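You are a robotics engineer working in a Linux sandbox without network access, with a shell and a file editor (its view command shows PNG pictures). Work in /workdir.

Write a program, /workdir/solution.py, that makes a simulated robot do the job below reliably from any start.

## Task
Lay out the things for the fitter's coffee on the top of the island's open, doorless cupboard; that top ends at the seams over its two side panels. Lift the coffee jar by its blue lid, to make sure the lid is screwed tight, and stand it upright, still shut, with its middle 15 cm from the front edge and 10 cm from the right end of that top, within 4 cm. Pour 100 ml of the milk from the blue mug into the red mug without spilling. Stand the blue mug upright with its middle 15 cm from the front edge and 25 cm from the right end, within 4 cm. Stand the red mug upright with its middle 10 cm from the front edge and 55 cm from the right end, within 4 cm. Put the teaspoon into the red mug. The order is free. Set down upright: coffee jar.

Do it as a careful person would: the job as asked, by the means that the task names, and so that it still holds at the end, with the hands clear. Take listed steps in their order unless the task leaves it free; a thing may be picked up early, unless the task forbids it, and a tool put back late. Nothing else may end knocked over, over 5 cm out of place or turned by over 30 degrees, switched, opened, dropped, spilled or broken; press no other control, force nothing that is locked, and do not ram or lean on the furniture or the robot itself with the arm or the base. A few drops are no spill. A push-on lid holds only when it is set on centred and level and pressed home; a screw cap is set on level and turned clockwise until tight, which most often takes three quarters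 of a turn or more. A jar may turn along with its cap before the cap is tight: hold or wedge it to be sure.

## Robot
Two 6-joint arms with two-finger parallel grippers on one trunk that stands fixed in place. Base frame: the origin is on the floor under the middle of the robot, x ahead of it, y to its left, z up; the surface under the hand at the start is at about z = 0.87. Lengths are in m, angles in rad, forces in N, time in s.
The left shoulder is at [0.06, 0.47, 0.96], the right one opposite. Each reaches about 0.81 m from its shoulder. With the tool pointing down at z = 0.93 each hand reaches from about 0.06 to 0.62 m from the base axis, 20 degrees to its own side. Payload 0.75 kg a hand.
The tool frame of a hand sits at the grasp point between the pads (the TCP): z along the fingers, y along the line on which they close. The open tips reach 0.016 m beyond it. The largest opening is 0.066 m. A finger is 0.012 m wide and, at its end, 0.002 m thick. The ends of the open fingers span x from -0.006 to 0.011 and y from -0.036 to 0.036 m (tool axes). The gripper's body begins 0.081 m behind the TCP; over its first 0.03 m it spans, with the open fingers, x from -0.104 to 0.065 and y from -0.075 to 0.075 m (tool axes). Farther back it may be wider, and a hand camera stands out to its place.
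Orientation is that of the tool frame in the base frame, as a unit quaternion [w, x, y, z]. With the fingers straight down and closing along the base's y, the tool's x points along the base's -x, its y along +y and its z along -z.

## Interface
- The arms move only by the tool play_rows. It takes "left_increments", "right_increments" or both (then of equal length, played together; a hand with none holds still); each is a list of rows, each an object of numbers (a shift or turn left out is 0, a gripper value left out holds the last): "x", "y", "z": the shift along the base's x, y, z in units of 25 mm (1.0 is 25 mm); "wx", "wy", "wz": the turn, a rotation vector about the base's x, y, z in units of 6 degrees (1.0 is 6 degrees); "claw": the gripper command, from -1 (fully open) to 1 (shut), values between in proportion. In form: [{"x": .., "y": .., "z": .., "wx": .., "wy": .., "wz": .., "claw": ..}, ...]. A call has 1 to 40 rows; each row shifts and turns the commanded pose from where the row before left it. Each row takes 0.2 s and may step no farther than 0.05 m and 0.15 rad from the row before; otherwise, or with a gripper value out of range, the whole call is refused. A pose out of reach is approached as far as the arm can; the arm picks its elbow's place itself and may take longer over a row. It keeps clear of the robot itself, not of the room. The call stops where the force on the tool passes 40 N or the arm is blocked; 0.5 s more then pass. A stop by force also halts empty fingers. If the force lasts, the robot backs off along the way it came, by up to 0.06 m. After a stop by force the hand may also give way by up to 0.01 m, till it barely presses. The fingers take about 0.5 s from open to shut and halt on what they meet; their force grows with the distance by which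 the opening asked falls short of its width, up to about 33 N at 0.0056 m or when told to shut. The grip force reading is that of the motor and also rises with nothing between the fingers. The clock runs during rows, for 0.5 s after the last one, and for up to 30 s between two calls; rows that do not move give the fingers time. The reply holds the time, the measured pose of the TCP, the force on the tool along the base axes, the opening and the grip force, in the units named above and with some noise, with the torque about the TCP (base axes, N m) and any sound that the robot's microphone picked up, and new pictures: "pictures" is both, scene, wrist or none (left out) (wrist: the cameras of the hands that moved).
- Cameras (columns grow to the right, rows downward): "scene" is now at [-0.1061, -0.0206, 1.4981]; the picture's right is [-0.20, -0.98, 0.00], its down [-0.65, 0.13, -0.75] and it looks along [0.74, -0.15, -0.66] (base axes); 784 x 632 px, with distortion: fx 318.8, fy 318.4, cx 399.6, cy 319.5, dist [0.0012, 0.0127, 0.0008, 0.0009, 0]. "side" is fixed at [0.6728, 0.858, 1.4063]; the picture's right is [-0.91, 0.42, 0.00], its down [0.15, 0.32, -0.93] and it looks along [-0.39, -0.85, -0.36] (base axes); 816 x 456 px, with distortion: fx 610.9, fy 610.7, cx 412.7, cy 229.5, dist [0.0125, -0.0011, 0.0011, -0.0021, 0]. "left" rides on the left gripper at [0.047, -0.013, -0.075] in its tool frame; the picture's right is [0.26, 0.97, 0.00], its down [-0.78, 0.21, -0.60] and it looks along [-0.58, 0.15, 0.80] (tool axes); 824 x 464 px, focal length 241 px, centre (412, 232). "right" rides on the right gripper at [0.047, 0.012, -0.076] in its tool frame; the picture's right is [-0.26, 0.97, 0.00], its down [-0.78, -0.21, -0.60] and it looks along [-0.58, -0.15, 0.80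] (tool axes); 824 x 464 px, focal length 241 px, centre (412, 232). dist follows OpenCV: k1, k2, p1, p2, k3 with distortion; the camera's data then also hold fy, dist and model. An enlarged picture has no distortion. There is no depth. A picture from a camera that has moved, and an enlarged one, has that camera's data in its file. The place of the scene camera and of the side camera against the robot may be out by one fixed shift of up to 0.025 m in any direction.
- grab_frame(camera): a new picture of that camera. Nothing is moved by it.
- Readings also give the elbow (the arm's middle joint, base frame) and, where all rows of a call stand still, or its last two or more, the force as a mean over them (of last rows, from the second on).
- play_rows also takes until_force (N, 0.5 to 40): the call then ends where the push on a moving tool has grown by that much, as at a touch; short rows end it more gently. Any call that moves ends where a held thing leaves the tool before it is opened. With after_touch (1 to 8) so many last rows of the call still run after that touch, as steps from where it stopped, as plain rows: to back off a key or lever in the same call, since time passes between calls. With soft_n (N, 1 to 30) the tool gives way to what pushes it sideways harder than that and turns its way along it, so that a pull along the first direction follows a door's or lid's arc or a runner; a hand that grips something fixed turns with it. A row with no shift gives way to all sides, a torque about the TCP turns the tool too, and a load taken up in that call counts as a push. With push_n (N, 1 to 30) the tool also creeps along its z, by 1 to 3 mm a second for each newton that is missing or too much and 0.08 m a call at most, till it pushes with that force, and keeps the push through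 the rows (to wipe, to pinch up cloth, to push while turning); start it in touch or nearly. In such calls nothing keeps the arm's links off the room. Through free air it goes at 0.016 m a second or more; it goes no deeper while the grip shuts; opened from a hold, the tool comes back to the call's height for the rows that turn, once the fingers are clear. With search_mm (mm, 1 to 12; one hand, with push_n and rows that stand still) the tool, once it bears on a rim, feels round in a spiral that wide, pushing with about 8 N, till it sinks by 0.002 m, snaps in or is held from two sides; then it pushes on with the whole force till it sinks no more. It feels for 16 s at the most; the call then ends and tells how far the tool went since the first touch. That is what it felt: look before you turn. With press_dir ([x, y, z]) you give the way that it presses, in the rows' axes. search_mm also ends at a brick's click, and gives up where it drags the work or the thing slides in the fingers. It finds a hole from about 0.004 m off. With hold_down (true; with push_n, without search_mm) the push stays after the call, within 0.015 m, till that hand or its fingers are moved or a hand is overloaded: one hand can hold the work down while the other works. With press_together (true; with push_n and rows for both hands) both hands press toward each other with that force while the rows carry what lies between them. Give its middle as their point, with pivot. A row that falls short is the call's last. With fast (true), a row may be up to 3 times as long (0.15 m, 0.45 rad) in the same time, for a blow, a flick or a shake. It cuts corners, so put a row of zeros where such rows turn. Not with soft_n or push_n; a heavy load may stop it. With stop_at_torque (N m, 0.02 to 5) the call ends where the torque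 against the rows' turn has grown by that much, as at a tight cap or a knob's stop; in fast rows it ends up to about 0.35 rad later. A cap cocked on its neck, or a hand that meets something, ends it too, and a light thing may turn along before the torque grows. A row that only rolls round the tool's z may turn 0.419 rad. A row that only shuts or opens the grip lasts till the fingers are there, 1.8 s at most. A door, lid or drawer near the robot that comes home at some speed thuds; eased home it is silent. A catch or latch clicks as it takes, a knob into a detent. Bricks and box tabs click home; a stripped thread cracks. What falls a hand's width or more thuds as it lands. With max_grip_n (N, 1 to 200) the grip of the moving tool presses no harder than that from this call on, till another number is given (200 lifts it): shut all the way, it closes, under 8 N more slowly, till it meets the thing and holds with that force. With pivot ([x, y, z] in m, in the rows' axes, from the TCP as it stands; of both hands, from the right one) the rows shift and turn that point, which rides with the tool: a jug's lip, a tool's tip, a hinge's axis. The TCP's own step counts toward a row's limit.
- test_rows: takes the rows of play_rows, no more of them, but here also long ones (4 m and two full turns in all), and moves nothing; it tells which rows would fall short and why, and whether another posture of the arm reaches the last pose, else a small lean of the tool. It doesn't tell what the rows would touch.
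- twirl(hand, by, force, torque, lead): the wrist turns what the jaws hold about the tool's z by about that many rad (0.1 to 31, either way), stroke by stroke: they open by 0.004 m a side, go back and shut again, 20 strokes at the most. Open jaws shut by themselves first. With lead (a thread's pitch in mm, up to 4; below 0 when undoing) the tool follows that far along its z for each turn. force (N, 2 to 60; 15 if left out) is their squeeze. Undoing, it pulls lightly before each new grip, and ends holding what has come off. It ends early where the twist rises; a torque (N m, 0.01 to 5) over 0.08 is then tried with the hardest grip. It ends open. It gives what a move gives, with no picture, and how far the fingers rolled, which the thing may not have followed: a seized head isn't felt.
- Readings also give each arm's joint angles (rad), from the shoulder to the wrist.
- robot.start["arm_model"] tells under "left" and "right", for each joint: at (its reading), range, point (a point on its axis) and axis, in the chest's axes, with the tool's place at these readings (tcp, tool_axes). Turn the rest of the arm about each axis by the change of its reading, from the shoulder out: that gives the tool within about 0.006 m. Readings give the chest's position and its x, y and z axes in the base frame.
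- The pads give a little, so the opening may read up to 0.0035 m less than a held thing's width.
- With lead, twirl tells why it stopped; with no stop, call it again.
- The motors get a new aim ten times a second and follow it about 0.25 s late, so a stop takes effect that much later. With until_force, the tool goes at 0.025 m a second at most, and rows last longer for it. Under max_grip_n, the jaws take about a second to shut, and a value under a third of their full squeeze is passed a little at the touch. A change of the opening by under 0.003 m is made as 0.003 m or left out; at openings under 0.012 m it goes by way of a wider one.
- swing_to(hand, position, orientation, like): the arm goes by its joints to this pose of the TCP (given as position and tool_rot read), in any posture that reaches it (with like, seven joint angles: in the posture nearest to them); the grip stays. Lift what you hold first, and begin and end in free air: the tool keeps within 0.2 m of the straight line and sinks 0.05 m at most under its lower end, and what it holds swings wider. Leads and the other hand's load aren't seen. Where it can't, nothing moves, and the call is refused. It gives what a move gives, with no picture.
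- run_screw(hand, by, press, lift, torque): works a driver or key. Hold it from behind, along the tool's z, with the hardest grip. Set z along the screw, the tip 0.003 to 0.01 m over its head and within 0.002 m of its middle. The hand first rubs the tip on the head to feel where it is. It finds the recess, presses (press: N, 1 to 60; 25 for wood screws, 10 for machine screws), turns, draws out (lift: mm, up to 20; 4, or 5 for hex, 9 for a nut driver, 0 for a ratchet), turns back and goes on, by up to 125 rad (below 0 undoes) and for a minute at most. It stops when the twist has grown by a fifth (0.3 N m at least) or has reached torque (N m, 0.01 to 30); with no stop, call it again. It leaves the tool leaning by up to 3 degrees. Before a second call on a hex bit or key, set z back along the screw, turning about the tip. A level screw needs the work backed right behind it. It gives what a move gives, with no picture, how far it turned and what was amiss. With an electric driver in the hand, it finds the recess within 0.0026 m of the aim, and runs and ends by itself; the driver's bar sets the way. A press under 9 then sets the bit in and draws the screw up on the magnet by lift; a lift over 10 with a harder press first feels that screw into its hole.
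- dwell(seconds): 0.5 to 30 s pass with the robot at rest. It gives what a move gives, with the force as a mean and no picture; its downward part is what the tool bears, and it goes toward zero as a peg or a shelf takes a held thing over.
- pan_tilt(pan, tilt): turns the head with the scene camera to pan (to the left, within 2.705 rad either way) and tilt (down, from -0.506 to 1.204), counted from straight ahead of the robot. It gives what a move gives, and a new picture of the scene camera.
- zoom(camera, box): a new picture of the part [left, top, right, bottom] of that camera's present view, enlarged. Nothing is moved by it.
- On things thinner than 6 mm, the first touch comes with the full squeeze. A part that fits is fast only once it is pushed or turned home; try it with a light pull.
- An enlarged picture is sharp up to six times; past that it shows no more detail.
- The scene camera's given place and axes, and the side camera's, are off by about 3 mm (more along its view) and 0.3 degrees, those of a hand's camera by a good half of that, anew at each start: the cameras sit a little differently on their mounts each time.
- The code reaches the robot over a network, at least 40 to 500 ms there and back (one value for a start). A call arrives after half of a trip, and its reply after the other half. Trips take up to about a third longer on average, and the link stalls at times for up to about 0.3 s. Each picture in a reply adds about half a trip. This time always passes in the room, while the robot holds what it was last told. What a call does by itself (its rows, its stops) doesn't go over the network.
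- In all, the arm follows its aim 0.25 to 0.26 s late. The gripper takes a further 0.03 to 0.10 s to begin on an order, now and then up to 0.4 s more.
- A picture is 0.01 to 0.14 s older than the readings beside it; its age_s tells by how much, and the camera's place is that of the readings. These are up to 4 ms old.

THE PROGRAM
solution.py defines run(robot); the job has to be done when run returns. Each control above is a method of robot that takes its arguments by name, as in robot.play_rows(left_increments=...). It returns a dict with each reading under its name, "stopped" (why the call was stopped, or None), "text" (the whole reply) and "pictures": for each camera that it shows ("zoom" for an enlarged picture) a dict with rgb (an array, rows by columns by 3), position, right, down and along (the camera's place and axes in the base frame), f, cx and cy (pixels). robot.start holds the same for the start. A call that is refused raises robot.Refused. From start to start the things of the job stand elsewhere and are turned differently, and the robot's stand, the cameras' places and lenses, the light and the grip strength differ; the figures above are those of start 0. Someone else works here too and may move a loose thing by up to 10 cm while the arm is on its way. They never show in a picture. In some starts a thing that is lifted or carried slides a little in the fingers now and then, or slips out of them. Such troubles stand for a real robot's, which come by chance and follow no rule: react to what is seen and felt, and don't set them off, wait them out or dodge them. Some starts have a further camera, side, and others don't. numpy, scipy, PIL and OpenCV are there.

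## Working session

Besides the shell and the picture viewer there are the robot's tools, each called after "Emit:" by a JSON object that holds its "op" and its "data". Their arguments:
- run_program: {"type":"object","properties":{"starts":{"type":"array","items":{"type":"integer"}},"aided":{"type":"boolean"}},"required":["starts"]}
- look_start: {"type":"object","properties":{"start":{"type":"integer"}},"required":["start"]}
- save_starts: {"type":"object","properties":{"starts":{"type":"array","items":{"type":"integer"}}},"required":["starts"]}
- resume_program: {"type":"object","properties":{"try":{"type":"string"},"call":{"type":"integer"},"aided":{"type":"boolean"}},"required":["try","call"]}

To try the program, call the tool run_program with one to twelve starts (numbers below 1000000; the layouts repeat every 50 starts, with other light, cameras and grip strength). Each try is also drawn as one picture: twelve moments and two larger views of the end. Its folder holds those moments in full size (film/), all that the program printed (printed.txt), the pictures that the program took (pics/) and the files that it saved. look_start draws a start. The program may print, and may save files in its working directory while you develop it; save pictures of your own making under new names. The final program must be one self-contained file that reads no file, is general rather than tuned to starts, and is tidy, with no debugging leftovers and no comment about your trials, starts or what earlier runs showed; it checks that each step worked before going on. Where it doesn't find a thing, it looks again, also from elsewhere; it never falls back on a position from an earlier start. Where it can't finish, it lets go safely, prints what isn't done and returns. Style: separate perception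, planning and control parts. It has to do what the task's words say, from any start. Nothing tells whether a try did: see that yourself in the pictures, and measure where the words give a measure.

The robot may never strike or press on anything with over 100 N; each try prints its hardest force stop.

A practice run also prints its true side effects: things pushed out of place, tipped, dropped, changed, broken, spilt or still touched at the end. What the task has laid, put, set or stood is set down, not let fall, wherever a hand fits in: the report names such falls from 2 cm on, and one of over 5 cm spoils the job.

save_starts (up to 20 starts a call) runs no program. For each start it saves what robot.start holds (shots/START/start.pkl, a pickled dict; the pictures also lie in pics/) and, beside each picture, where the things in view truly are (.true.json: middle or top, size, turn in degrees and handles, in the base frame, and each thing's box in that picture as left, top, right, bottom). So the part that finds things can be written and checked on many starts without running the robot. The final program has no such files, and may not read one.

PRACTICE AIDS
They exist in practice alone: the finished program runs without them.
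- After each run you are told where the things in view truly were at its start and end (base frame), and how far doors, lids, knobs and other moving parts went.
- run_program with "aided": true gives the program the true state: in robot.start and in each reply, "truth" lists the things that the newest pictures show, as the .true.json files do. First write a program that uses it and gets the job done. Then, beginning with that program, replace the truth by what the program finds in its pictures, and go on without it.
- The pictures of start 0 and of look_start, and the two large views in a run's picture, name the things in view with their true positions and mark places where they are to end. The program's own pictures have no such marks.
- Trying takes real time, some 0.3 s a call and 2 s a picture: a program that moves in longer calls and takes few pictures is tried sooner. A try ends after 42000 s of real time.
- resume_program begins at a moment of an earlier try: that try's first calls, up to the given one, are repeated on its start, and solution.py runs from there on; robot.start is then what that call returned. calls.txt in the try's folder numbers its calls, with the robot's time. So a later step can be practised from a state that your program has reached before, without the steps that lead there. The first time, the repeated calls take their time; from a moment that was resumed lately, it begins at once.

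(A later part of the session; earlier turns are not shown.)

```bash
cd /workdir; sed -n 1,330p dev/src/c_plan.py
```

```text
# ======================================================================================
# Planning
# ======================================================================================

UPPER_ARM, FOREARM, HAND = np.array([0.06, 0, 0.3]), 0.3, 0.2
LONGEST_STRETCH = 0.592  # from shoulder to wrist; a straight arm jams
TOOL_AT_REST = np.array([[0, 0, 1], [0, 1, 0], [-1, 0, 0.0]])
DOWN = np.diag([-1.0, 1, -1])
HEAD = np.array([-0.1, 0, 1.5])
FINGERTIP = np.array([0.0032, 0, 0.016])
# Joints: turn, shoulder, elbow, roll, pitch, twist. The least pitch keeps the wrist bent.
JOINT_LOW = np.array([-2.0, -1.7, 0.0, -2.6, 0.28, -2.98])
JOINT_HIGH = np.array([2.0, 1.2, 2.95, 2.6, 2.15, 2.98])
OPENING = {JAR: 0.066, BLUE: 0.033, RED: 0.033, SPOON: 0.033}
LIFT = 0.02
HANDLES_AWAY = {BLUE: deg(-70), RED: deg(120)}  # headings at which they are least in the way
PINCH_DEPTH = 0.04  # of the fingertips under a mug's rim; the milk stands lower


@dataclass(frozen=True)
class Margins:
    stretch: float  # the farthest that the wrist may be from the shoulder
    gap: float      # the least room round the hand and what it holds
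    joint: float


ROOMY, TIGHT = Margins(0.580, 0.012, 0.08), Margins(0.589, 0.006, 0.0)


class Limb:
    """An arm's kinematics, and how its readings differ from what the scene camera sees."""

    def __init__(self, side):
        self.side = side
        self.shoulder = np.array([0.06, 0.47 if side == "left" else -0.47, 0.96])
        self.rest = pose(self.shoulder * (1, 1.08, 1) + (0.21, 0, 0.20), DOWN)
        self.offset, self.slant = np.zeros(3), np.eye(3)
        self.usual_error, self.sighted = (self.offset, self.slant), False  # with the hand empty
        self.failures = []  # the names and grips with which it has had trouble

    def as_read(self, true):
        return pose(place(true) + self.offset, self.slant @ axes_of(true))

    def as_true(self, read):
        return pose(place(read) - self.offset, self.slant.T @ axes_of(read))

    def learn(self, read, true):
        self.offset, self.slant = place(read) - place(true), axes_of(read) @ axes_of(true).T

    def assume_usual_error(self):
        self.offset, self.slant = self.usual_error

    def distance(self, points):
        return norm((points + self.offset - self.shoulder)[..., :2])

    def forward(self, q):
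        """The elbow's place and the tool's pose, as read."""
        q = np.moveaxis(q, -1, 0)
        upper = about(Z, q[0]) @ about(Y, q[1])
        fore = upper @ about(Y, q[2] - np.pi / 2)
        hand = fore @ about(X, q[3]) @ about(Y, q[4]) @ about(X, q[5])
        elbow = self.shoulder + upper @ UPPER_ARM
        return elbow, pose(elbow + FOREARM * fore[..., 0] + HAND * hand[..., 0], hand @ TOOL_AT_REST)

    def inverse(self, read):
        """The joint angles, and the wrist's distance from the shoulder."""
        wrist = place(read) - HAND * read[..., :3, 2] - self.shoulder
        upper, crank, stretch = norm(UPPER_ARM), np.arctan2(UPPER_ARM[0], UPPER_ARM[2]), norm(wrist)
        bend = np.arccos(np.clip((stretch ** 2 - upper ** 2 - FOREARM ** 2) / (2 * upper * FOREARM), -1, 1))
        turn = np.arctan2(wrist[..., 1], wrist[..., 0])
        shoulder = (np.arctan2(norm(wrist[..., :2]), wrist[..., 2]) - crank
                    - np.arctan2(FOREARM * np.sin(bend), upper + FOREARM * np.cos(bend)))
        fore = about(Z, turn) @ about(Y, shoulder + bend + crank - np.pi / 2)
        m = np.swapaxes(fore, -1, -2) @ axes_of(read) @ TOOL_AT_REST.T
        return np.stack([turn, shoulder, bend + crank, np.arctan2(m[..., 1, 0], -m[..., 2, 0]),
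                         np.arccos(np.clip(m[..., 0, 0], -1, 1)),
                         np.arctan2(m[..., 0, 1], m[..., 0, 2])], -1), stretch

    def joints(self, tools):
        return self.inverse(self.as_read(tools))[0]

    def drawn_into_reach(self, tools):
        read = self.as_read(tools)
        wrist = place(read) - HAND * read[..., :3, 2] - self.shoulder
        return shifted(tools, unit(wrist) * np.minimum(LONGEST_STRETCH - norm(wrist), 0)[..., None])

    def strain(self, tools, margins):
        """0 for an easy pose, more near the arm's limits, infinite beyond them."""
        q, stretch = self.inverse(self.as_read(tools))
        room = np.minimum(q - JOINT_LOW, JOINT_HIGH - q).min(-1)
        cost = np.maximum(stretch - 0.555, 0) / 0.03 + np.maximum(0.25 - room, 0) / 0.25
        return np.where((stretch <= margins.stretch) & (room >= margins.joint), cost, np.inf)

    def leaned_into_reach(self, tool):
        outward = place(tool) - self.shoulder
        leaned = turned(tool, about(unit(np.cross(outward, Z)), deg(np.arange(0, 46, 2.0))), place(tool))
        return leaned[np.argmin(10 * np.minimum(self.strain(leaned, ROOMY), 9) + 2.0 * np.arange(len(leaned)))]

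    def overlooking(self, point, back, height):
        """The tool above a point and short of it, with its camera turned toward it."""
        outward = unit((point - self.shoulder) * (1, 1, 0))
        axes = about(Z, np.arctan2(outward[1], outward[0])) @ DOWN
        return self.leaned_into_reach(pose(point + height * Z - back * outward, axes))

    def joint_path(self, start, end):
        first, last = self.joints(start), self.joints(end)
        count = int(max(abs(last - first).max() / 0.1, norm(place(end) - place(start)) / 0.02)) + 1
        return self.as_true(self.forward(np.linspace(first, last, count + 1)[1:])[1])


# ---- Room ----------------------------------------------------------------------------
# Whatever moves is a set of balls (x, y, z, radius), whatever stands a set of posts.

def balls(points, radius):
    points = np.reshape(points, (-1, 3))
    return np.c_[points, np.full(len(points), radius)]


def finger_balls(opening):
    return np.array([[x, side * (opening / 2 + out), z, radius] for side in (-1, 1) for x, out, z, radius in (
        (0.003, 0.001, 0.010, 0.006), (0, 0.008, -0.015, 0.016), (0, 0.012, -0.04, 0.021), (0, 0.012, -0.065, 0.024))])


def thing_balls(name):
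    if name == SPOON:
        return np.array([[x, 0, 0.007, radius] for x, radius, _ in KINDS[SPOON].posts])
    around = deg(np.arange(0, 360, 22.5))
    rings = [circle(0.036, h, around) for h in (0.004, 0.05, 0.091)] + [circle(0.018, 0.004, around[::2])]
    return np.vstack([balls(rings[:3], 0.004), balls(rings[3], 0.004)] + [balls(HANDLE, 0.007)] * (name in MUGS))


HAND_BALLS = np.vstack([balls(grid((-0.092, -0.045, 0.005, 0.053), (-0.063, -0.02, 0.02, 0.063), -0.093), 0.012),
                        balls(grid((-0.084, 0.045), (-0.03, 0.03), -0.135), 0.02),
                        [[0.047, 0, -0.08, 0.026], [0, 0, -0.15, 0.055], [0, 0, -HAND, 0.055]]])


def placed_balls(poses, local):
    centres = carried(poses, local[:, :3])
    return np.concatenate([centres, np.broadcast_to(local[:, 3:], centres.shape[:-1] + (1,))], -1)


def gap_to_things(spheres, things):
    gap = np.full(spheres.shape[:-2], 1.0)
    for name, p in things.items():
        for x, radius, height in KINDS[name].posts:
            beside = norm(spheres[..., :2] - carried(p, x * X)[:2]) - radius
            above = spheres[..., 2] - TABLE - height
            outside = np.hypot(np.maximum(beside, 0), np.maximum(above, 0))
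            gap = np.minimum(gap, (outside + np.minimum(np.maximum(beside, above), 0) - spheres[..., 3]).min(-1))
    return gap


def gap_to_clutter(spheres, world):
    """The fitter's tools lie behind the top and on the worktop to its left."""
    x, y, z = np.moveaxis(world.on_top(spheres[..., :3]), -1, 0)
    behind = np.maximum(TOP_DEPTH + 0.035 - x, z - 0.06)
    to_the_left = np.maximum(np.maximum(0.2 - x, TOP_WIDTH + 0.09 - y), z - 0.09)
    return (np.minimum(behind, to_the_left) - spheres[..., 3]).min(-1)


@dataclass
class Hand:
    """A hand that holds the named thing, is about to take it or has just let go of it, or is free."""
    limb: Limb
    name: str = None
    grip: np.ndarray = None  # the tool's pose in the thing's frame
    holding: bool = False

    def thing_at(self, tools):
        return tools @ np.linalg.inv(self.grip)

    def parts(self, tools):
        """The balls of the arm and the hand's body, and those of the fingers and their load."""
        elbow = self.limb.forward(self.limb.joints(tools))[0] - self.limb.offset
        wrist = place(tools) - HAND * tools[..., :3, 2]
        forearm = np.stack([wrist + share * (elbow - wrist) for share in (0.2, 0.4, 0.6, 0.8)], -2)
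        forearm = np.concatenate([forearm, np.full(forearm.shape[:-1] + (1,), 0.045)], -1)
        opening = 0.01 if self.holding and self.name != JAR else OPENING.get(self.name, 0.066)
        front = [placed_balls(tools, finger_balls(opening))]
        if self.holding:
            front.append(placed_balls(self.thing_at(tools), thing_balls(self.name)))
        return np.concatenate([placed_balls(tools, HAND_BALLS), forearm], -2), np.concatenate(front, -2)

    def gap(self, tools, world):
        body, front = self.parts(tools)
        others = world.without(self.name).things
        return np.min([gap_to_things(body, others if self.holding else world.things),
                       gap_to_things(front, others), (body[..., 2] - body[..., 3] - TABLE).min(-1),
                       gap_to_clutter(body, world), gap_to_clutter(front, world)], 0)

    def room_along(self, path, world, margins):
        """The gaps along a path that is in reach and clear, else None; it may keep the gap that it starts with."""
        if not np.isfinite(self.limb.strain(path[1:], margins)).all():
            return None
        if abs(np.diff(self.limb.joints(path), axis=0)).max() > 0.6:
            return None
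        gaps = self.gap(path, world)
        return gaps if gaps.min() >= min(margins.gap, gaps[0] - 0.001) else None

    def can_follow(self, path, world, margins):
        return self.room_along(path, world, margins) is not None

    def sweeps(self, path):
        return np.concatenate(self.parts(path), -2).reshape(-1, 4)


def travel_path(limb, start, end, rise, drop):
    """Straight up from the start, across by the joints, and straight down to the end."""
    high_start, high_end = (limb.leaned_into_reach(shifted(p, by * Z)) if by else p
                            for p, by in ((start, rise), (end, drop)))
    return np.concatenate([start[None], line(start, high_start), limb.joint_path(high_start, high_end),
                           line(high_end, end)])


def low_tilt(hand, path):
    """How far a held mug is tilted while it is near the top; infinite if a load tips or sinks on the way."""
    if not hand.holding:
        return 0.0
    things = hand.thing_at(path)
    lowest = carried(things, thing_balls(hand.name)[:, :3])[..., 2].min(1)
    tilts = tilt_of(things) * (hand.name != SPOON)
    if tilts.max() > max(deg(42), tilts[[0, -1]].max() + deg(3)) or lowest.min() < lowest[[0, -1]].min() - 0.005:
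        return np.inf
    return np.max(tilts * (lowest < TABLE + 0.065))


def plan_travel(hand, start, end, world, margins):
    """The lowest way that is level and gives things a wide berth, else the one that comes nearest to that."""
    best, least, berth = None, np.inf, 0.022 if hand.holding and hand.name != SPOON else 0.04
    for rise, drop in sorted(itertools.product((0, 0.03, 0.06, 0.1, 0.14), repeat=2), key=sum):
        path = travel_path(hand.limb, start, end, rise, drop)
        lack = 0.04 * low_tilt(hand, path)
        gaps = hand.room_along(path, world, margins) if lack < least else None
        if gaps is not None:
            wanted = np.minimum(*(gaps[k] + 0.25 * norm(place(path) - place(path[k])) for k in (0, -1)))
            lack = max(lack, (np.minimum(wanted, berth) - gaps).max())
            if lack < least - 0.003:
                best, least = path, lack
            if least < 0.005:
                break
    return best


# ---- Grips ---------------------------------------------------------------------------

def tool_with_tips_at(point, closing, lean):
    """The tool closing along that level direction, leaned about it from straight down."""
    along = about(closing, lean) @ -Z
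    axes = np.c_[np.cross(closing, along), closing, along]
    return pose(point - axes @ FINGERTIP, axes)


@functools.lru_cache(None)
def grips_of(name, to_tip):
    """Tool poses in the frame of a thing that is to be tipped or only moved, and what each costs."""
    grips = []
    if name == JAR:
        for azimuth, lean in itertools.product(range(0, 360, 15), (9, 20, 32)):
            tips = (LID_FOOT + 0.006) * Z + 0.003 * np.sin(deg(lean)) * about(Z, deg(azimuth)) @ X
            grips.append((tool_with_tips_at(tips, about(Z, deg(azimuth)) @ Y, -deg(lean)), (lean / 25) ** 2))
    elif name == SPOON:
        tips = SPOON_PINCH - 0.0055 * Z if to_tip else SPOON_ARCH - 0.007 * Z
        grips = [(tool_with_tips_at(tips, Y, deg(lean)), (lean / 30) ** 2) for lean in range(-45, 46, 15)]
    else:
        # The fingers pinch the wall, well away from the handle; so is the lip across from them.
        azimuths = range(60, 121, 15) if to_tip else range(60, 181, 15)
        leans = (0, -10, 10) if to_tip else (0, -10, 10, -20, 20, -28, 28, -35, 35)
        for azimuth, sense, side, lean in itertools.product(azimuths, (1, -1), (1, -1), leans):
            outward = about(Z, deg(sense * azimuth)) @ X
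            depth = PINCH_DEPTH - 0.0003 * abs(lean)
            along = about(side * outward, deg(lean)) @ -Z
            tips = (MUG_RADIUS - MUG_WALL / 2 - 0.0004) * outward + MUG_HEIGHT * Z + depth * along * (0.6, 0.6, 1)
            grips.append((tool_with_tips_at(tips, side * outward, deg(lean)),
                          abs(lean) / 12 + 0.3 * (azimuth > 120) + 0.3 * (azimuth < 75)))
    return np.array([g for g, _ in grips]), np.array([c for _, c in grips])


def backed_off(name, tools, more=0.0):
    """Where the fingers are just clear of the thing, or that much farther off."""
    if name == JAR:
        return shifted(tools, (0.035 + more) * Z)
    return shifted(tools, -((0.04 if name == SPOON else PINCH_DEPTH + 0.013) + more) * tools[..., :3, 2])


def hover_pose(hand, tool):
    """Where the hand's camera has a good view of the thing."""
    return hand.limb.leaned_into_reach(backed_off(hand.name, tool, 0.05 if hand.name == SPOON else 0.033))


def stop_cost(hand, tools, world, margins):
    """What it costs to take or leave a thing with the tool at these poses."""
    stages = (tools, backed_off(hand.name, tools), shifted(tools, LIFT * Z))
    cost = np.max([hand.limb.strain(stage, margins) for stage in stages], 0)
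    able = np.isfinite(cost)
    if able.any():
        gap = np.min([replace(hand, holding=False).gap(stage[able], world) for stage in stages[:2]], 0)
        cost[able] += np.where(gap < margins.gap, np.inf, np.maximum(0.035 - gap, 0) / 0.02)
    return cost


def near_edge(spoons, world):
    """Whether a finger that closes along the top, at the end of the spoon's handle, might catch on the edge."""
    fingers = carried(spoons, SPOON_PINCH + np.outer((0.5, -0.5), OPENING[SPOON] * Y))
    return world.on_top(fingers)[..., 0].min(-1) < 0.012


def picks(limb, name, world, to_tip):
    """The ways to take a thing, cheapest first."""
    if name == SPOON and to_tip and near_edge(world.things[SPOON], world):
        return []
    grips, costs = grips_of(name, to_tip)
    costs = costs + stop_cost(Hand(limb, name), world.things[name] @ grips, world, ROOMY)
    for failed, grip in limb.failures:
        costs += 1.5 * (failed == name) * (norm(turn_between(grips, grip)) < deg(14 if name == SPOON else 35))
    if name == RED and STANDING in world.things:
        pinches = place(np.linalg.inv(world.things[STANDING]) @ world.things[RED] @ grips)
        costs[abs(np.arctan2(pinches[:, 1], pinches[:, 0])) < deg(75)] = np.inf
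    return [(costs[i], Hand(limb, name, grips[i], True)) for i in np.argsort(costs) if np.isfinite(costs[i])]


def plan_approach(hand, world, margins):
    """From rest to the hovering pose, if the way on to the thing is clear too."""
    tool = world.things[hand.name] @ hand.grip
    hover = hover_pose(hand, tool)
    if not replace(hand, holding=False).can_follow(line(hover, backed_off(hand.name, tool), 0.01), world, TIGHT):
        return None
    return plan_travel(Hand(hand.limb), hand.limb.as_true(hand.limb.rest), hover, world, margins)


# ---- Errands: what a hand is to do with the thing that it has taken ---------------------
```

```bash
cd /workdir; sed -n 331,650p dev/src/c_plan.py; cat dev/src/z_debug.py
```

```text
# options(hand, start, world, margins) gives ways to end with their costs; path(...) the way to one.

@dataclass
class Put:
    """Set the thing down at one of these poses."""
    ends: np.ndarray
    costs: np.ndarray

    def suits(self, limb, world):
        return np.any(limb.distance(place(self.ends)) < 0.70)

    def options(self, hand, start, world, margins):
        near = hand.limb.distance(place(self.ends)) < 0.72
        ends, costs = self.ends[near], self.costs[near]
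        costs = costs + hand.limb.strain(backed_off(hand.name, ends @ hand.grip), margins)
        costs += 0.25 * abs(hand.limb.joints(ends @ hand.grip)[:, 5] - hand.limb.joints(start)[5])
        best = np.argsort(costs)[:150]
        best = best[np.isfinite(costs[best])]
        if not len(best):
            return []
        return zip(costs[best] + stop_cost(hand, ends[best] @ hand.grip, world.without(hand.name), margins), ends[best])

    @staticmethod
    def path(hand, start, end, world, margins):
        """Low over the top and round the other things, or down from a height."""
        thing, last = hand.thing_at(start), shifted(end, LIFT * Z)
        if place(thing)[2] > TABLE + 0.05:
            return plan_travel(hand, start, last @ hand.grip, world, margins)
        change = hand.limb.joints(last @ hand.grip) - hand.limb.joints(start)
        turn = change[0] - change[5] + wrap(heading(end) - heading(thing) - change[0] + change[5])
        lean = Rotation.from_matrix(swing(Z, thing[:3, 2])).as_rotvec()
        vias = carried(world.top, grid(np.arange(0.02, 0.26, 0.045), np.arange(0.05, 0.64, 0.07), LIFT).reshape(-1, 3))
        detours = norm(vias - place(thing)) + norm(vias - place(last))
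        routes = [(place(thing) + place(last)) / 2] + list(vias[np.argsort(detours)[:24]])
        for via, raised in itertools.product(routes, (0, 0.016)):
            corners = np.array([place(thing), via * (1, 1, 0) + place(last) * Z, place(last)]) + raised * Z
            reached = np.r_[0, np.cumsum(norm(np.diff(corners, axis=0)) + 1e-6)]
            share = np.linspace(0, 1, int(max(reached[-1] / 0.014, abs(turn) / 0.11)) + 3)
            points = np.transpose([np.interp(share * reached[-1], reached, c) for c in corners.T])
            axes = spin(np.outer(1 - share, lean)) @ about(Z, heading(thing) + share * turn)
            things = np.concatenate([pose(points, axes), last[None]])
            path = np.concatenate([start[None], things @ hand.grip])
            if hand.can_follow(path, world, margins):
                return path
        return None

    @staticmethod
    def finish(hand, end, world):
        return (end @ hand.grip)[None]


def pour_poses(hand, red, direction, tilts):
    """Tool poses that tip the held mug that way, its lip just past the middle of the red one."""
    inset, toward = 0.046, about(Z, direction) @ X
    across = -unit(hand.grip[:3, 1] * np.sign(hand.grip[:3, 1] @ (place(hand.grip) * (1, 1, 0))) * (1, 1, 0))
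    axes = about(np.cross(Z, toward), tilts) @ about(Z, direction - np.arctan2(across[1], across[0]))
    lips = (place(red) + (inset - MUG_RADIUS) * toward
            + np.multiply.outer(MUG_HEIGHT + 0.012 + inset / np.tan(tilts), Z))
    return pose(lips - axes @ (MUG_RADIUS * across + MUG_HEIGHT * Z), axes) @ hand.grip


@dataclass
class Pour:
    """Tip the held mug over the red one; an end is the direction of the tipping."""
    ready_tilt: float

    @staticmethod
    def suits(limb, world):
        return limb.side == "left"

    def options(self, hand, start, world, margins):
        for direction in deg(np.arange(20, 111, 10.0)):
            tools = self.finish(hand, direction, world)
            if replace(hand, holding=True).can_follow(tools, world.without(RED), margins):
                cost = hand.limb.strain(tools, margins).max() + abs(direction - deg(70)) / deg(25)
                yield cost + 0.25 * abs(hand.limb.joints(tools[0])[5] - hand.limb.joints(start)[5]), direction

    def path(self, hand, start, direction, world, margins):
        waiting = shifted(pour_poses(hand, world.things[RED], direction, self.ready_tilt), 0.015 * Z)
        return plan_travel(hand, start, waiting, world, margins)

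    def finish(self, hand, direction, world):
        return pour_poses(hand, world.things[RED], direction, np.linspace(self.ready_tilt, deg(82), 12))


DIP_HEIGHTS = (0.13, 0.004)


def dip_pose(red, azimuth, slope, height):
    """The spoon, bowl down, with its tip that high over the mug's floor and its handle toward that azimuth."""
    axes = about(Z, azimuth + np.pi) @ about(Y, slope)
    aside = min(0.02, 0.05 / np.tan(slope)) * np.interp(height, (0, MUG_HEIGHT), (1, 0.3))
    tip = place(red) + (MUG_FLOOR + height) * Z - aside * about(Z, azimuth) @ X
    return pose(tip - axes @ (0.07, 0, 0.008), axes)


@dataclass
class Dip:
    """Stand the held spoon in the red mug; an end is an azimuth of its handle and its slope."""

    @staticmethod
    def suits(limb, world):
        return limb.distance(place(world.things[RED])) < 0.78

    def options(self, hand, start, world, margins):
        red = world.things[RED]
        ends = list(itertools.product(deg(np.arange(0, 360, 15.0)), deg([60, 67, 74, 81])))
        tools = np.array([[dip_pose(red, *end, h) @ hand.grip for h in DIP_HEIGHTS] for end in ends])
        costs = hand.limb.strain(tools, margins).max(1) + abs(np.array(ends)[:, 1] - deg(74)) / deg(15)
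        costs += 0.25 * abs(hand.limb.joints(tools[:, 0]) - hand.limb.joints(start))[:, 3:].sum(1)
        gaps = replace(hand, holding=False).gap(tools[:, 1], world.without(SPOON))
        return zip(np.where(gaps > margins.gap - 0.004, costs + np.maximum(0.03 - gaps, 0) / 0.02, np.inf), ends)

    @staticmethod
    def looking_pose(hand, end, world, aside=0.024):
        """Over the mug and so far aside that the hand's camera sees it between the fingers."""
        toward = Y if hand.limb.side == "right" else -Y
        return dip_pose(world.things[RED], *end, DIP_HEIGHTS[0]) @ hand.grip @ pose(aside * toward)

    def path(self, hand, start, end, world, margins):
        return plan_travel(hand, start, self.looking_pose(hand, end, world), world, margins)

    @staticmethod
    def finish(hand, end, world):
        return np.array([dip_pose(world.things[RED], *end, h) for h in np.linspace(*DIP_HEIGHTS, 18)]) @ hand.grip


@dataclass
class Plan:
    hand: Hand
    errand: object
    end: object
    carry: np.ndarray
    approach: np.ndarray = None


def plan_errand(starts, errand, world, margins):
    """The cheapest clear way to do the errand; starts are costs, hands and the tool's poses."""
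    options = [(cost + more, hand, start, end) for cost, hand, start in starts
               for more, end in errand.options(hand, start, world, margins) if np.isfinite(more)]
    failures = {}
    for _, hand, start, end in sorted(options, key=lambda option: option[0]):
        if failures.get(id(hand), 0) >= (4 if len(starts) > 1 else 40) or sum(failures.values()) >= 40:
            continue
        path = errand.path(hand, start, end, world, margins)
        if path is not None:
            return Plan(hand, errand, end, path)
        failures[id(hand)] = failures.get(id(hand), 0) + 1
    return None


def plan_take(limbs, name, errand, world):
    """Take a thing and do the errand with it."""
    starts = [(cost, hand, shifted(world.things[name], LIFT * Z) @ hand.grip)
              for limb in limbs if errand.suits(limb, world)
              for cost, hand in picks(limb, name, world, not isinstance(errand, Put))[:30]]
    for _ in range(4):
        plan = plan_errand(starts, errand, world, ROOMY)
        if plan is None:
            break
        plan.approach = plan_approach(plan.hand, world, ROOMY)
        if plan.approach is not None:
            return plan
        starts = [start for start in starts if start[1] is not plan.hand]
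    return None


def room_needed(plan, world):
    """The balls that a plan sweeps."""
    hand = plan.hand
    grasp = world.things[hand.name] @ hand.grip
    carry = plan.carry[:1] if hand.name == SPOON else plan.carry  # the spoon can go over the rest
    swept = np.vstack([replace(hand, holding=False).sweeps(np.array([plan.approach[-1], grasp])),
                       hand.sweeps(carry), hand.sweeps(plan.errand.finish(hand, plan.end, world))])
    return swept[swept[:, 2] - swept[:, 3] < TABLE + LID_TOP]


# ---- Where to put things ---------------------------------------------------------------

def put_among(name, ends, costs, world, keep_clear=None):
    """A Put with those ends at which the thing stands on the top, clear of the others."""
    spheres = placed_balls(ends, thing_balls(name))
    gap = np.minimum(gap_to_things(spheres, world.without(name).things), gap_to_clutter(spheres, world))
    for x, radius, height in KINDS[name].posts:
        feet = carried(ends, [x * X])[:, 0]
        if keep_clear is not None:
            low = keep_clear[keep_clear[:, 2] - keep_clear[:, 3] < TABLE + height + ROOMY.gap]
            low = np.unique(np.round(low[:, [0, 1, 3]] / 0.005), axis=0) * 0.005
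            for size in np.unique(low[:, 2]):
                distance = spatial.cKDTree(low[low[:, 2] == size, :2]).query(feet[:, :2])[0]
                gap = np.minimum(gap, distance - size - radius - 0.006)
        if name == SPOON or x == 0:
            edge = np.minimum(world.on_top(feet), (TOP_DEPTH, TOP_WIDTH, 1) - world.on_top(feet))[:, :2].min(1)
            gap = np.minimum(gap, edge - radius + (-0.012 if name == SPOON else 0.004))
    free = gap > ROOMY.gap + 0.002
    return Put(ends[free], (costs + np.maximum(0.035 - gap, 0) / 0.02)[free])


def put_at_goal(name, world):
    around = deg(np.arange(0, 360, 45.0))
    offsets = np.vstack([np.zeros(3), circle(0.006, 0, around), circle(0.012, 0, around)])
    yaws = deg(np.arange(0, 360, 15.0))
    ends = pose((world.goal(name) + offsets)[:, None], about(Z, yaws)) @ pose(-middle_of(name))
    costs = norm(offsets)[:, None] / 0.005 + (name in MUGS) * 0.8 * (1 - np.cos(yaws - HANDLES_AWAY.get(name, 0)))
    return put_among(name, ends.reshape(-1, 4, 4), costs.ravel(), world)


def free_spots(world):
    return carried(world.top, grid(np.arange(0.058, 0.23, 0.017), np.arange(0.05, 0.61, 0.02)).reshape(-1, 3))


def put_anywhere(name, world, near, taker, within=np.inf, keep_clear=None):
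    """Any free spot: one close by, clear of the goals and in easy reach of the limb that takes it next."""
    spots = free_spots(world)
    spots = spots[taker.distance(spots) < within]
    costs = norm((spots - near)[:, :2]) / 0.15 + np.maximum(taker.distance(spots) - 0.51, 0) / 0.025
    for other in GOALS:
        costs += 1.5 * (other != name) * (norm(spots - world.goal(other)) < 0.10)
    ends = pose(spots[:, None], about(Z, deg(np.arange(0, 360, 20.0))))
    # The spoon is easiest to take and to hang with its bowl away from the shoulder.
    outward = (ends[..., :2, 0] * unit((spots - taker.shoulder)[:, None, :2])).sum(-1)
    costs = costs[:, None] + (name == SPOON) * 2 * (1 - outward)
    return put_among(name, ends.reshape(-1, 4, 4), costs.ravel(), world, keep_clear)


def out_of_sight(spoons, world):
    """Whether a thing stands between the head and a part of the spoon."""
    parts = carried(spoons, SPOON_LINES[[0, 4, -1]] * (1, 0, 1))
    rays = np.concatenate([parts + way * unit(HEAD - parts) for way in (0.04, 0.08, 0.12, 0.16)], 1)
    return gap_to_things(np.pad(rays, ((0, 0), (0, 0), (0, 1))), world.without(SPOON).things) < 0.005


def dip_costs(limbs, spoons, world):
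    """What it would cost to take the spoon from each of these poses and stand it in the mug."""
    costs = np.full(len(spoons), np.inf)
    for limb, (grip, cost) in itertools.product(limbs, zip(*grips_of(SPOON, True))):
        hand = Hand(limb, SPOON, grip, True)
        cost += min(more for more, _ in Dip().options(hand, limb.rest, world, ROOMY))
        if np.isfinite(cost):
            costs = np.minimum(costs, cost + stop_cost(hand, spoons @ grip, world.without(SPOON), ROOMY))
    return np.where(near_edge(spoons, world), np.inf, costs + 4 * out_of_sight(spoons, world))


def waiting_costs(limbs, spoons, world):
    """What it costs to leave the spoon at each of these poses while the blue mug is passed on to its place."""
    later = world.after(BLUE, pose(world.goal(BLUE), about(Z, HANDLES_AWAY[BLUE])))
    spots = free_spots(world)
    reach = sum(np.maximum(limb.distance(spots) - 0.53, 0) for limb in limbs) / 0.025
    reach[gap_to_things(balls(spots, MUG_RADIUS)[:, None], later.without(SPOON).things) < 0.018] = np.inf
    spheres = placed_balls(spoons, thing_balls(SPOON))
    room = (norm(spheres[:, None, :, :2] - spots[:, None, :2]) - spheres[:, None, :, 3]).min(2) - MUG_RADIUS
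    costs = np.where(room > 0.022, reach, np.inf).min(1) + dip_costs(limbs, spoons, later)
    return np.where(gap_to_things(spheres, {BLUE: later.things[BLUE]}) > 0.022, costs, np.inf)


def plan_spoon_ready(limbs, world):
    """A move that lays the spoon ready to go into the mug last; None if it lies well or there is none."""
    spoon = world.things[SPOON]
    put = put_anywhere(SPOON, world, place(spoon), limbs[0])
    costs = waiting_costs(limbs, np.concatenate([spoon[None], put.ends]), world)
    return None if costs[0] < costs.min() + 3 else plan_take(limbs, SPOON, Put(put.ends, costs[1:]), world)


def put_for(taker, name, world, near, within=np.inf):
    """Any free spot from which the taker can go on with the thing."""
    put = put_anywhere(name, world, near, taker, within)
    if name == SPOON and RED in world.things:
        put.costs += np.minimum(dip_costs([taker], put.ends, world), 15)
    return put


def plan_hand_over(limbs, name, taker, world):
    return plan_take(limbs, name, put_for(taker, name, world, place(world.things[name]), within=0.62), world)


def plan_step(limbs, name, errand_in, world, fixed=()):
    """The errand if it can be done now, else the first of a few moves after which it can."""
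    def direct(w):
        return plan_take(limbs, name, errand_in(w), w)

    def helpful_moves(w):
        others = sorted(w.without(name, STANDING, *fixed).things, key=lambda n: n in GOALS and w.miss(n) < 0.03)
        takers = sorted(limbs, key=lambda limb: limb.distance(w.goal(name if name in GOALS and not fixed else RED)))
        moves = [direct] + [functools.partial(plan_hand_over, limbs, name, taker)
                            for taker in (takers if name == SPOON else takers[:1])]
        for count in range(len(others) + 1):
            for move, blockers in itertools.product(moves, itertools.combinations(others, count)):
                wanted = (blockers or move is not direct) and move(w.without(*blockers))
                if wanted:
                    yield plan_making_room(limbs, blockers, room_needed(wanted, w), w) if blockers else wanted

    plan, tried, queue = direct(world), 0, [(None, world)]
    while plan is None and queue and tried < 30:
        first, before = queue.pop(0)
        for move in itertools.islice(filter(None, helpful_moves(before)), 3):
            after = before.after(move.hand.name, move.end)
            if direct(after):
                return first or move
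            queue.append((first or move, after))
            tried += 1
    return plan


def plan_making_room(limbs, blockers, room, world):
    for name in blockers:
        if gap_to_things(room, {name: world.things[name]}) < ROOMY.gap + 0.002:
            at = place(world.things[name])
            nearest = min(limbs, key=lambda limb: limb.distance(at))
            plan = plan_take(limbs, name, put_anywhere(name, world, at, nearest, keep_clear=room), world)
            if plan:
                return plan
    return None




# ================= DEBUG (dev builds only) =================
import time as _time, pickle as _pickle, os as _os
np.set_printoptions(precision=1, suppress=True, linewidth=200)
_LOG = open('log.txt', 'w'); _S = dict(truth={}, clock=0, n=0, pic=0, rec=[], looks=[]); _CFG = dict(replay=None, record=False)
def log(*a):
    print(f"[{_S['n']} t{_S['clock']:.0f}]", *a, file=_LOG, flush=True)
def _truth(name):
    return _S['truth'].get(name)
class _Proxy:
    def __init__(s, r):
        s._r = r; s.start = r.start; s.Refused = r.Refused; s._old = []
        if _CFG['replay']:
            path, n = _CFG['replay']; old = _pickle.load(open(path + '/replies.pkl', 'rb')); s.start = old[0]; s._old = old[1:n + 1]
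        s._see(s.start)
    def _see(s, rep):
        _S['rec'].append(rep); _S['clock'] = rep.get('clock', _S['clock']); _S['last_reply'] = rep
        if rep.get('stopped'): log('STOPPED', str(rep['stopped'])[:80], [np.round(rep[k + '_position'], 3).tolist() for k in ('left', 'right')])
        for k in ('left', 'right'):
            if k + '_force' in rep and norm(np.array(rep[k + '_force'])) > 34 and _S.get('F' + k) != round(rep[k + '_position'][2], 3): _S['F' + k] = round(rep[k + '_position'][2], 3); log('   force', k, np.round(rep[k + '_force']), 'elbow', rep[k + '_joint angles'][3])
        t = rep.get('text', ''); W = ('thud', 'heard', 'sound', 'click', 'crack', 'short')
        if any(w in t for w in W): log('SOUND', [l[:200] for l in t.split('\n') if any(w in l for w in W)])
        if rep.get('truth'):
            T = rep['truth'] if isinstance(rep['truth'], list) else rep['truth']['things']; _S['mugs'] = [t for t in T if t['name'] == 'mug']
            for t in T: _S['truth'][t['name']] = t
    def __getattr__(s, k):
        f = getattr(s._r, k)
        def call(**kw):
            rep = s._old.pop(0) if s._old else f(**kw); _S['n'] += 1; s._see(rep); return rep
        return call
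def _wrap(cls, name, after=None, before=None):
    f = getattr(cls, name)
    def g(self, *a, **k):
        b = before(self, *a, **k) if before else None
        r = f(self, *a, **k)
        if after: after(self, r, b, *a, **k)
        return r
    setattr(cls, name, g)
def _keep(tag, view, **more):
    if len(_S['looks']) < 30 and not (tag == 'level' and len(_S['looks']) > 14): _S['looks'].append(dict(tag=tag, n=_S['n'], rgb=view.rgb.astype(np.uint8), camera=view.camera, focal=view.focal, centre=view.centre, hidden=np.packbits(view.hidden > 0), **more))
def _mm(v): return np.round(np.asarray(v) * 1e3, 1)
def _w(job): return ' '.join(f"{n.split()[0]}{np.round(job.world.on_top(place(p))[:2]*1e3).astype(int)}{np.degrees(heading(p)):.0f}" for n, p in job.world.things.items())
def _tr(name):
    if name in MUGS: return [(t['centre'], t['yaw'], t['tilt']) for t in _S.get('mugs', [])]
    t = _truth(name); return t and (t['centre'], t['yaw'], t['tilt'])
_fit0 = fit_round; _fs0 = find_spoon; _bf0 = best_fit; _sv0 = standing_spoon_votes
def fit_round(view, kind, *a, **k):
    r = _fit0(view, kind, *a, **k); _S['fit'] = r[1]; _S['last'] = (view, kind, r[0]); return r
def best_fit(view, *a, **k):
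    r = _bf0(view, *a, **k); _S['fit'] = r[1]; _S['last'] = (view, None, r[0]); return r
def find_spoon(view, *a, **k):
    r = _fs0(view, *a, **k); _S['fit'] = r[1]; _S['last'] = (view, None, r[0]); return r
def _lv(f):
    def g(view, p):
        r = f(view, p); log(f' level {r[0]*1e3:.1f} plain {r[1]:.2f} ml {mug_holds(r[0]):.0f}'); _keep('level', view, p=p); return r
    return g
milk_level_from_afar = _lv(milk_level_from_afar); milk_level_from_above = _lv(milk_level_from_above)
def standing_spoon_votes(view, p):
    r = _sv0(view, p); log(f' standing {5*np.argmax(r)} {r.max():.2f}'); _keep('standing', view, p=p, truth=_truth(SPOON)); return r
_fh0 = find_held_spoon; _fheld0 = fit_held
def fit_held(view, *a):
    r = _fheld0(view, *a); _S['fit'] = r[1]; _S['last'] = (view, None, r[0]); return r
def find_held_spoon(before, view, poses):
    r = _fh0(before, view, poses); e = poses[11 * 6 + 2]; t = _truth(SPOON)
    log(f' HELD fit {r[1]:.2f} swing', np.degrees(turn_between(e, r[0])) @ axes_of(e), f'tilt {np.degrees(tilt_of(r[0])):.0f} true', t and t['tilt']); _keep('held0', before); _keep('held', view, p=r[0], e=e); return r
def _slant(arm): return np.degrees(Rotation.from_matrix(arm.limb.slant).as_rotvec())
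_wrap(Job, 'survey', lambda j, r, b: log('survey', _w(j)))
_wrap(Job, 'gauge', lambda j, r, b: log('GAUGE all', j.all_milk, 'blue', j.in_blue, 'red', j.in_red))
_wrap(Job, 'glance', lambda j, r, b: r and log('MOVED', _w(j)))
_wrap(Job, 'find_the_top', lambda j, r, b: log('top', _mm(place(j.world.top)), np.degrees(heading(j.world.top)), 'dz', _mm(j.head.too_high)))
_wrap(Job, 'carry_out', before=lambda j, p: log('PLAN', p.hand.limb.side, p.hand.name, type(p.errand).__name__, 'lean', round(np.degrees(np.arccos(-p.hand.grip[2, 2]))), 'az', round(np.degrees(np.arctan2(p.hand.grip[1, 3], p.hand.grip[0, 3]))), 'end', _mm(j.world.on_top(place(p.end))[:2]) if isinstance(p.errand, Put) else np.degrees(p.end)))
def _sight(j, r, b, arm, n, *a):
    log(f" sight {n.split()[0]} {_S['fit']:.2f} off", _mm(arm.limb.offset), 'slant', _slant(arm), f"head {np.degrees(heading(j.world.things[n])):.0f}")
    if n == JAR: log('   lid in tool', _mm(carried(np.linalg.inv(r[0].camera @ np.linalg.inv(arm.mount)) @ r[1], 0.153 * Z)))
_wrap(Job, 'sight', _sight)
def _hold(j, r, b, arm):
    a, c = np.linalg.inv(b), np.linalg.inv(arm.hand.grip); h = head_of(arm.hand.name)
    log(f" hold {_S['fit']:.2f} w {arm.width*1e3:.1f} moved", _mm(carried(c, h) - carried(a, h)), np.degrees(turn_between(a, c)))
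_wrap(Job, 'check_hold', _hold, lambda j, arm: arm.hand.grip)
_wrap(Job, 'locate_load', lambda j, r, b, arm, *a: log(f" locate {r} {_S['fit']:.2f} off", _mm(arm.limb.offset), 'slant', _slant(arm), f'tilt {np.degrees(tilt_of(arm.load)):.1f}'))
_wrap(Arm, 'touch_down', lambda a, r, b, e: log(f" touch exp {e*1e3:.1f} went {(b[0]-place(a.read)[2])*1e3:.1f} calls {_S['n']-b[1]}"), lambda a, e: (place(a.read)[2], _S['n']))
_wrap(Arm, 'follow', before=lambda arm, path, *a: arm.hand.holding and len(path) > 6 and place(arm.hand.thing_at(path))[:, 2].max() > TABLE + 0.05 and log('  path z', (place(arm.hand.thing_at(path))[::3, 2] * 1e3 - 870).astype(int), 'tilt', np.degrees(tilt_of(arm.hand.thing_at(path)))[::3].astype(int)))
def _pour_before(j, arm, *a): _S['pouring'] = j
def _follow(arm, r, b, path, *a):
    j = _S.get('pouring')
    if j and arm.hand.holding and len(path) > 7 and np.allclose(path[-1], path[-5]) and tilt_of(arm.load) > deg(50):
        e = arm.load; v = j.head.look(np.vstack([around(BLUE, e, 0.02), around(RED, j.world.things[RED], 0.02)])); p, q = _fit0(v, KINDS[BLUE], e, 0.06, 0.01)
        log(f" FULL want {np.degrees(tilt_of(arm.hand.thing_at(path[-1]))):.1f} read {np.degrees(tilt_of(e)):.1f} seen {np.degrees(tilt_of(p)):.1f} q {q:.2f} d", _mm(place(p) - place(e)), [t[2] for t in _tr(BLUE)]); _S['pouring'] = None
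_wrap(Job, 'pour', before=_pour_before); _wrap(Arm, 'follow', _follow)
_wrap(Arm, 'set_fingers', lambda a, r, b, o: o == 0 and log(f" shut w {a.width*1e3:.1f} shift", _mm(place(a.read) - b)), lambda a, o: place(a.read).copy())
def _rec(j):
    if j.world and 'last' in _S: _keep('trouble', _S['last'][0], p=_S['last'][2]); log('RECOVER', [(a.hand.name, a.hand.holding, a.width) for a in j.arms.values()], f"fit {_S.get('fit',0):.2f}")
_wrap(Job, 'make_safe', before=_rec)
_move0 = Arm.move
def _move(arm, target, *a, **k):
    _S['misses'] = []; _S['target'] = target
    try: _move0(arm, target, *a, **k)
    finally:
        m = _S.pop('misses')
        if max([norm(v) for v in m] + [0]) > 6 or len(m) > 3: log('  move', arm.side, *m)
Arm.move = _move
_wrap(Arm, 'follow', lambda arm, r, b, *a: 'misses' in _S and _S['misses'].append(_mm(place(arm.tool) - place(_S['target']))))
_ov0 = Job.overview
def _ov(j):
    v = _ov0(j); _S['overview'] = v; return v
Job.overview = _ov
_wrap(Job, 'glance', lambda j, r, b: r and _keep('glance', _S['overview'], things=dict(j.world.things), top=j.world.top))
_print0 = print
def print(*a, **k):
    _print0(*a, **k)
    if 'file' not in k: log('PRINT', *a)
_run0 = run
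def run(robot):
    try: _run0(_Proxy(robot))
    finally:
        _pickle.dump(_S['looks'], open('looks.pkl', 'wb'))
        if _CFG['record']: _pickle.dump(_S['rec'], open('replies.pkl', 'wb'))
```

```bash
cd /workdir; ls runs | tail -15; d=$(ls -d runs/036_start113); cat $d/printed.txt | head -20; grep -n "PLAN.*Dip" $d/log.txt; tail -n +$(grep -n "PLAN.*Dip" $d/log.txt | head -1 | cut -d: -f1) $d/log.txt | head -50
```

```text
035_start29
035_start30
035_start31
036_start101
036_start102
036_start105
036_start106
036_start107
036_start108
036_start109
036_start113
036_start120
036_start122
036_start125
036_start129
While laying the spoon ready: the teaspoon slipped out of the fingers.
While putting the spoon into the red mug: the fingers missed the teaspoon or have it askew.
While putting the spoon into the red mug: the spoon has rolled over in the fingers.
While putting the spoon into the red mug: a thing can't be found.
While putting the spoon into the red mug: a thing can't be found.
While standing the red mug in its place: a thing can't be found.
While standing the red mug in its place: a thing can't be found.
While standing the red mug in its place: a thing can't be found.
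While putting the spoon into the red mug: a thing can't be found.
While putting the spoon into the red mug: a thing can't be found.
While putting the spoon into the red mug: a thing can't be found.
While standing the red mug in its place: a thing can't be found.
While standing the red mug in its place: a thing can't be found.
While standing the red mug in its place: a thing can't be found.
While putting the spoon into the red mug: a thing can't be found.
While putting the spoon into the red mug: a thing can't be found.
While putting the spoon into the red mug: a thing can't be found.
Not done: standing the red mug in its place; putting the spoon into the red mug.
104:[222 t369] PLAN right teaspoon Dip lean 15 az 180 end [90. 74.]
112:[239 t402] PLAN right teaspoon Dip lean 0 az 180 end [105.  74.]
[222 t369] PLAN right teaspoon Dip lean 15 az 180 end [90. 74.]
[225 t376]  sight teaspoon 0.69 off [ 3.4 20.1  2.7] slant [-0.   1.2  0. ] head 21
[227 t382]  sight teaspoon 0.70 off [ 2.6 19.   2.7] slant [-0.   1.2  0. ] head 21
[233 t390]  touch exp 12.2 went 13.9 calls 4
[234 t391]  shut w 1.7 shift [ 2.7 -1.6  0.1]
[234 t391] PRINT While putting the spoon into the red mug: the fingers missed the teaspoon or have it askew.
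[234 t391] RECOVER [(None, False, 0.0657), ('teaspoon', False, 0.0017)] fit 0.70
[239 t402] survey coffee[144  97]0 red[ 99 543]100 teaspoon[102 404]31 blue[141 250]-45
[239 t402] PLAN right teaspoon Dip lean 0 az 180 end [105.  74.]
[242 t410]  sight teaspoon 0.76 off [ 5.1 21.3  2.7] slant [-0.   1.2  0. ] head 32
[246 t417]  sight teaspoon 0.74 off [ 4.1 19.7  2.7] slant [-0.   1.2  0. ] head 31
[255 t427]  touch exp 12.4 went 14.6 calls 5
[256 t429]  shut w 7.8 shift [ 1.2 -1.7 -0.2]
[257 t430]  hold 0.74 w 7.8 moved [0. 0. 0.] [0. 0. 0.]
[257 t430]   path z [ 37  97 125 142 167 201 244 231] tilt [ 0  0 10 25 40 55 69 74]
[258 t438]  hold 0.74 w 7.8 moved [0. 0. 0.] [0. 0. 0.]
[261 t440]  sight red 0.51 off [10.2 20.4  1.3] slant [ 0.2  1.5 -0. ] head 100
[263 t442]  sight red 0.54 off [13.2 18.7  0.8] slant [ 1.   2.3 -0. ] head 100
[268 t446]   move right [-2.8 -1.   0.2] [-1.1 -0.3  1.6] [ 1.7 -0.7 -1.1] [ 0.6  0.5 -0.7]
[269 t446]  HELD fit 0.55 swing [ 0. -3.  2.] tilt 71 true 75
[270 t448]   path z [192 170 147 125 103  81] tilt [71 71 71 71 71 71]
[271 t452] PRINT While putting the spoon into the red mug: the spoon has rolled over in the fingers.
[271 t452] RECOVER [(None, False, 0.0657), ('teaspoon', True, 0.0015)] fit 0.54
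[272 t452]   path z [77 70 62 57 59 72 40] tilt [71 61 49 36 21  5  0]
[273 t457]  locate False 0.46 off [13.2 18.7  0.8] slant [ 1.   2.3 -0. ] tilt 0.5
[280 t465]  touch exp 0.0 went 7.5 calls 6
[297 t503] survey coffee[144  97]0 blue[141 250]-45 teaspoon[110 384]8
[297 t503] PRINT While putting the spoon into the red mug: a thing can't be found.
[297 t503] RECOVER [(None, False, 0.0657), (None, False, 0.0655)] fit 0.09
[310 t530] survey coffee[144  96]0 blue[141 249]-50 teaspoon[111 384]8
[310 t530] PRINT While putting the spoon into the red mug: a thing can't be found.
[310 t530] RECOVER [(None, False, 0.0657), (None, False, 0.0655)] fit 0.10
[323 t558] survey coffee[144  96]0 blue[141 249]-45 teaspoon[111 384]8
[323 t558] PRINT While standing the red mug in its place: a thing can't be found.
[323 t558] RECOVER [(None, False, 0.0657), (None, False, 0.0655)] fit 0.10
[336 t585] survey coffee[144  96]-0 blue[141 249]-45 teaspoon[111 384]8
[336 t585] PRINT While standing the red mug in its place: a thing can't be found.
[336 t585] RECOVER [(None, False, 0.0657), (None, False, 0.0655)] fit 0.08
[349 t612] survey coffee[144  96]-0 blue[141 249]-45 teaspoon[111 384]8
[349 t612] PRINT While standing the red mug in its place: a thing can't be found.
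[349 t612] RECOVER [(None, False, 0.0657), (None, False, 0.0655)] fit 0.08
[362 t639] survey coffee[144  96]-0 blue[141 249]-50 teaspoon[112 384]8
[362 t639] PRINT While putting the spoon into the red mug: a thing can't be found.
[362 t639] RECOVER [(None, False, 0.0657), (None, False, 0.0655)] fit 0.11
[375 t668] survey coffee[144  96]0 blue[141 249]-50 teaspoon[197 354]-165
[375 t668] PRINT While putting the spoon into the red mug: a thing can't be found.
[375 t668] RECOVER [(None, False, 0.0657), (None, False, 0.0655)] fit 0.11
[388 t695] survey coffee[144  96]-0 blue[141 249]-45 teaspoon[198 354]-165
[388 t695] PRINT While putting the spoon into the red mug: a thing can't be found.
[388 t695] RECOVER [(None, False, 0.0657), (None, False, 0.0655)] fit 0.07
```

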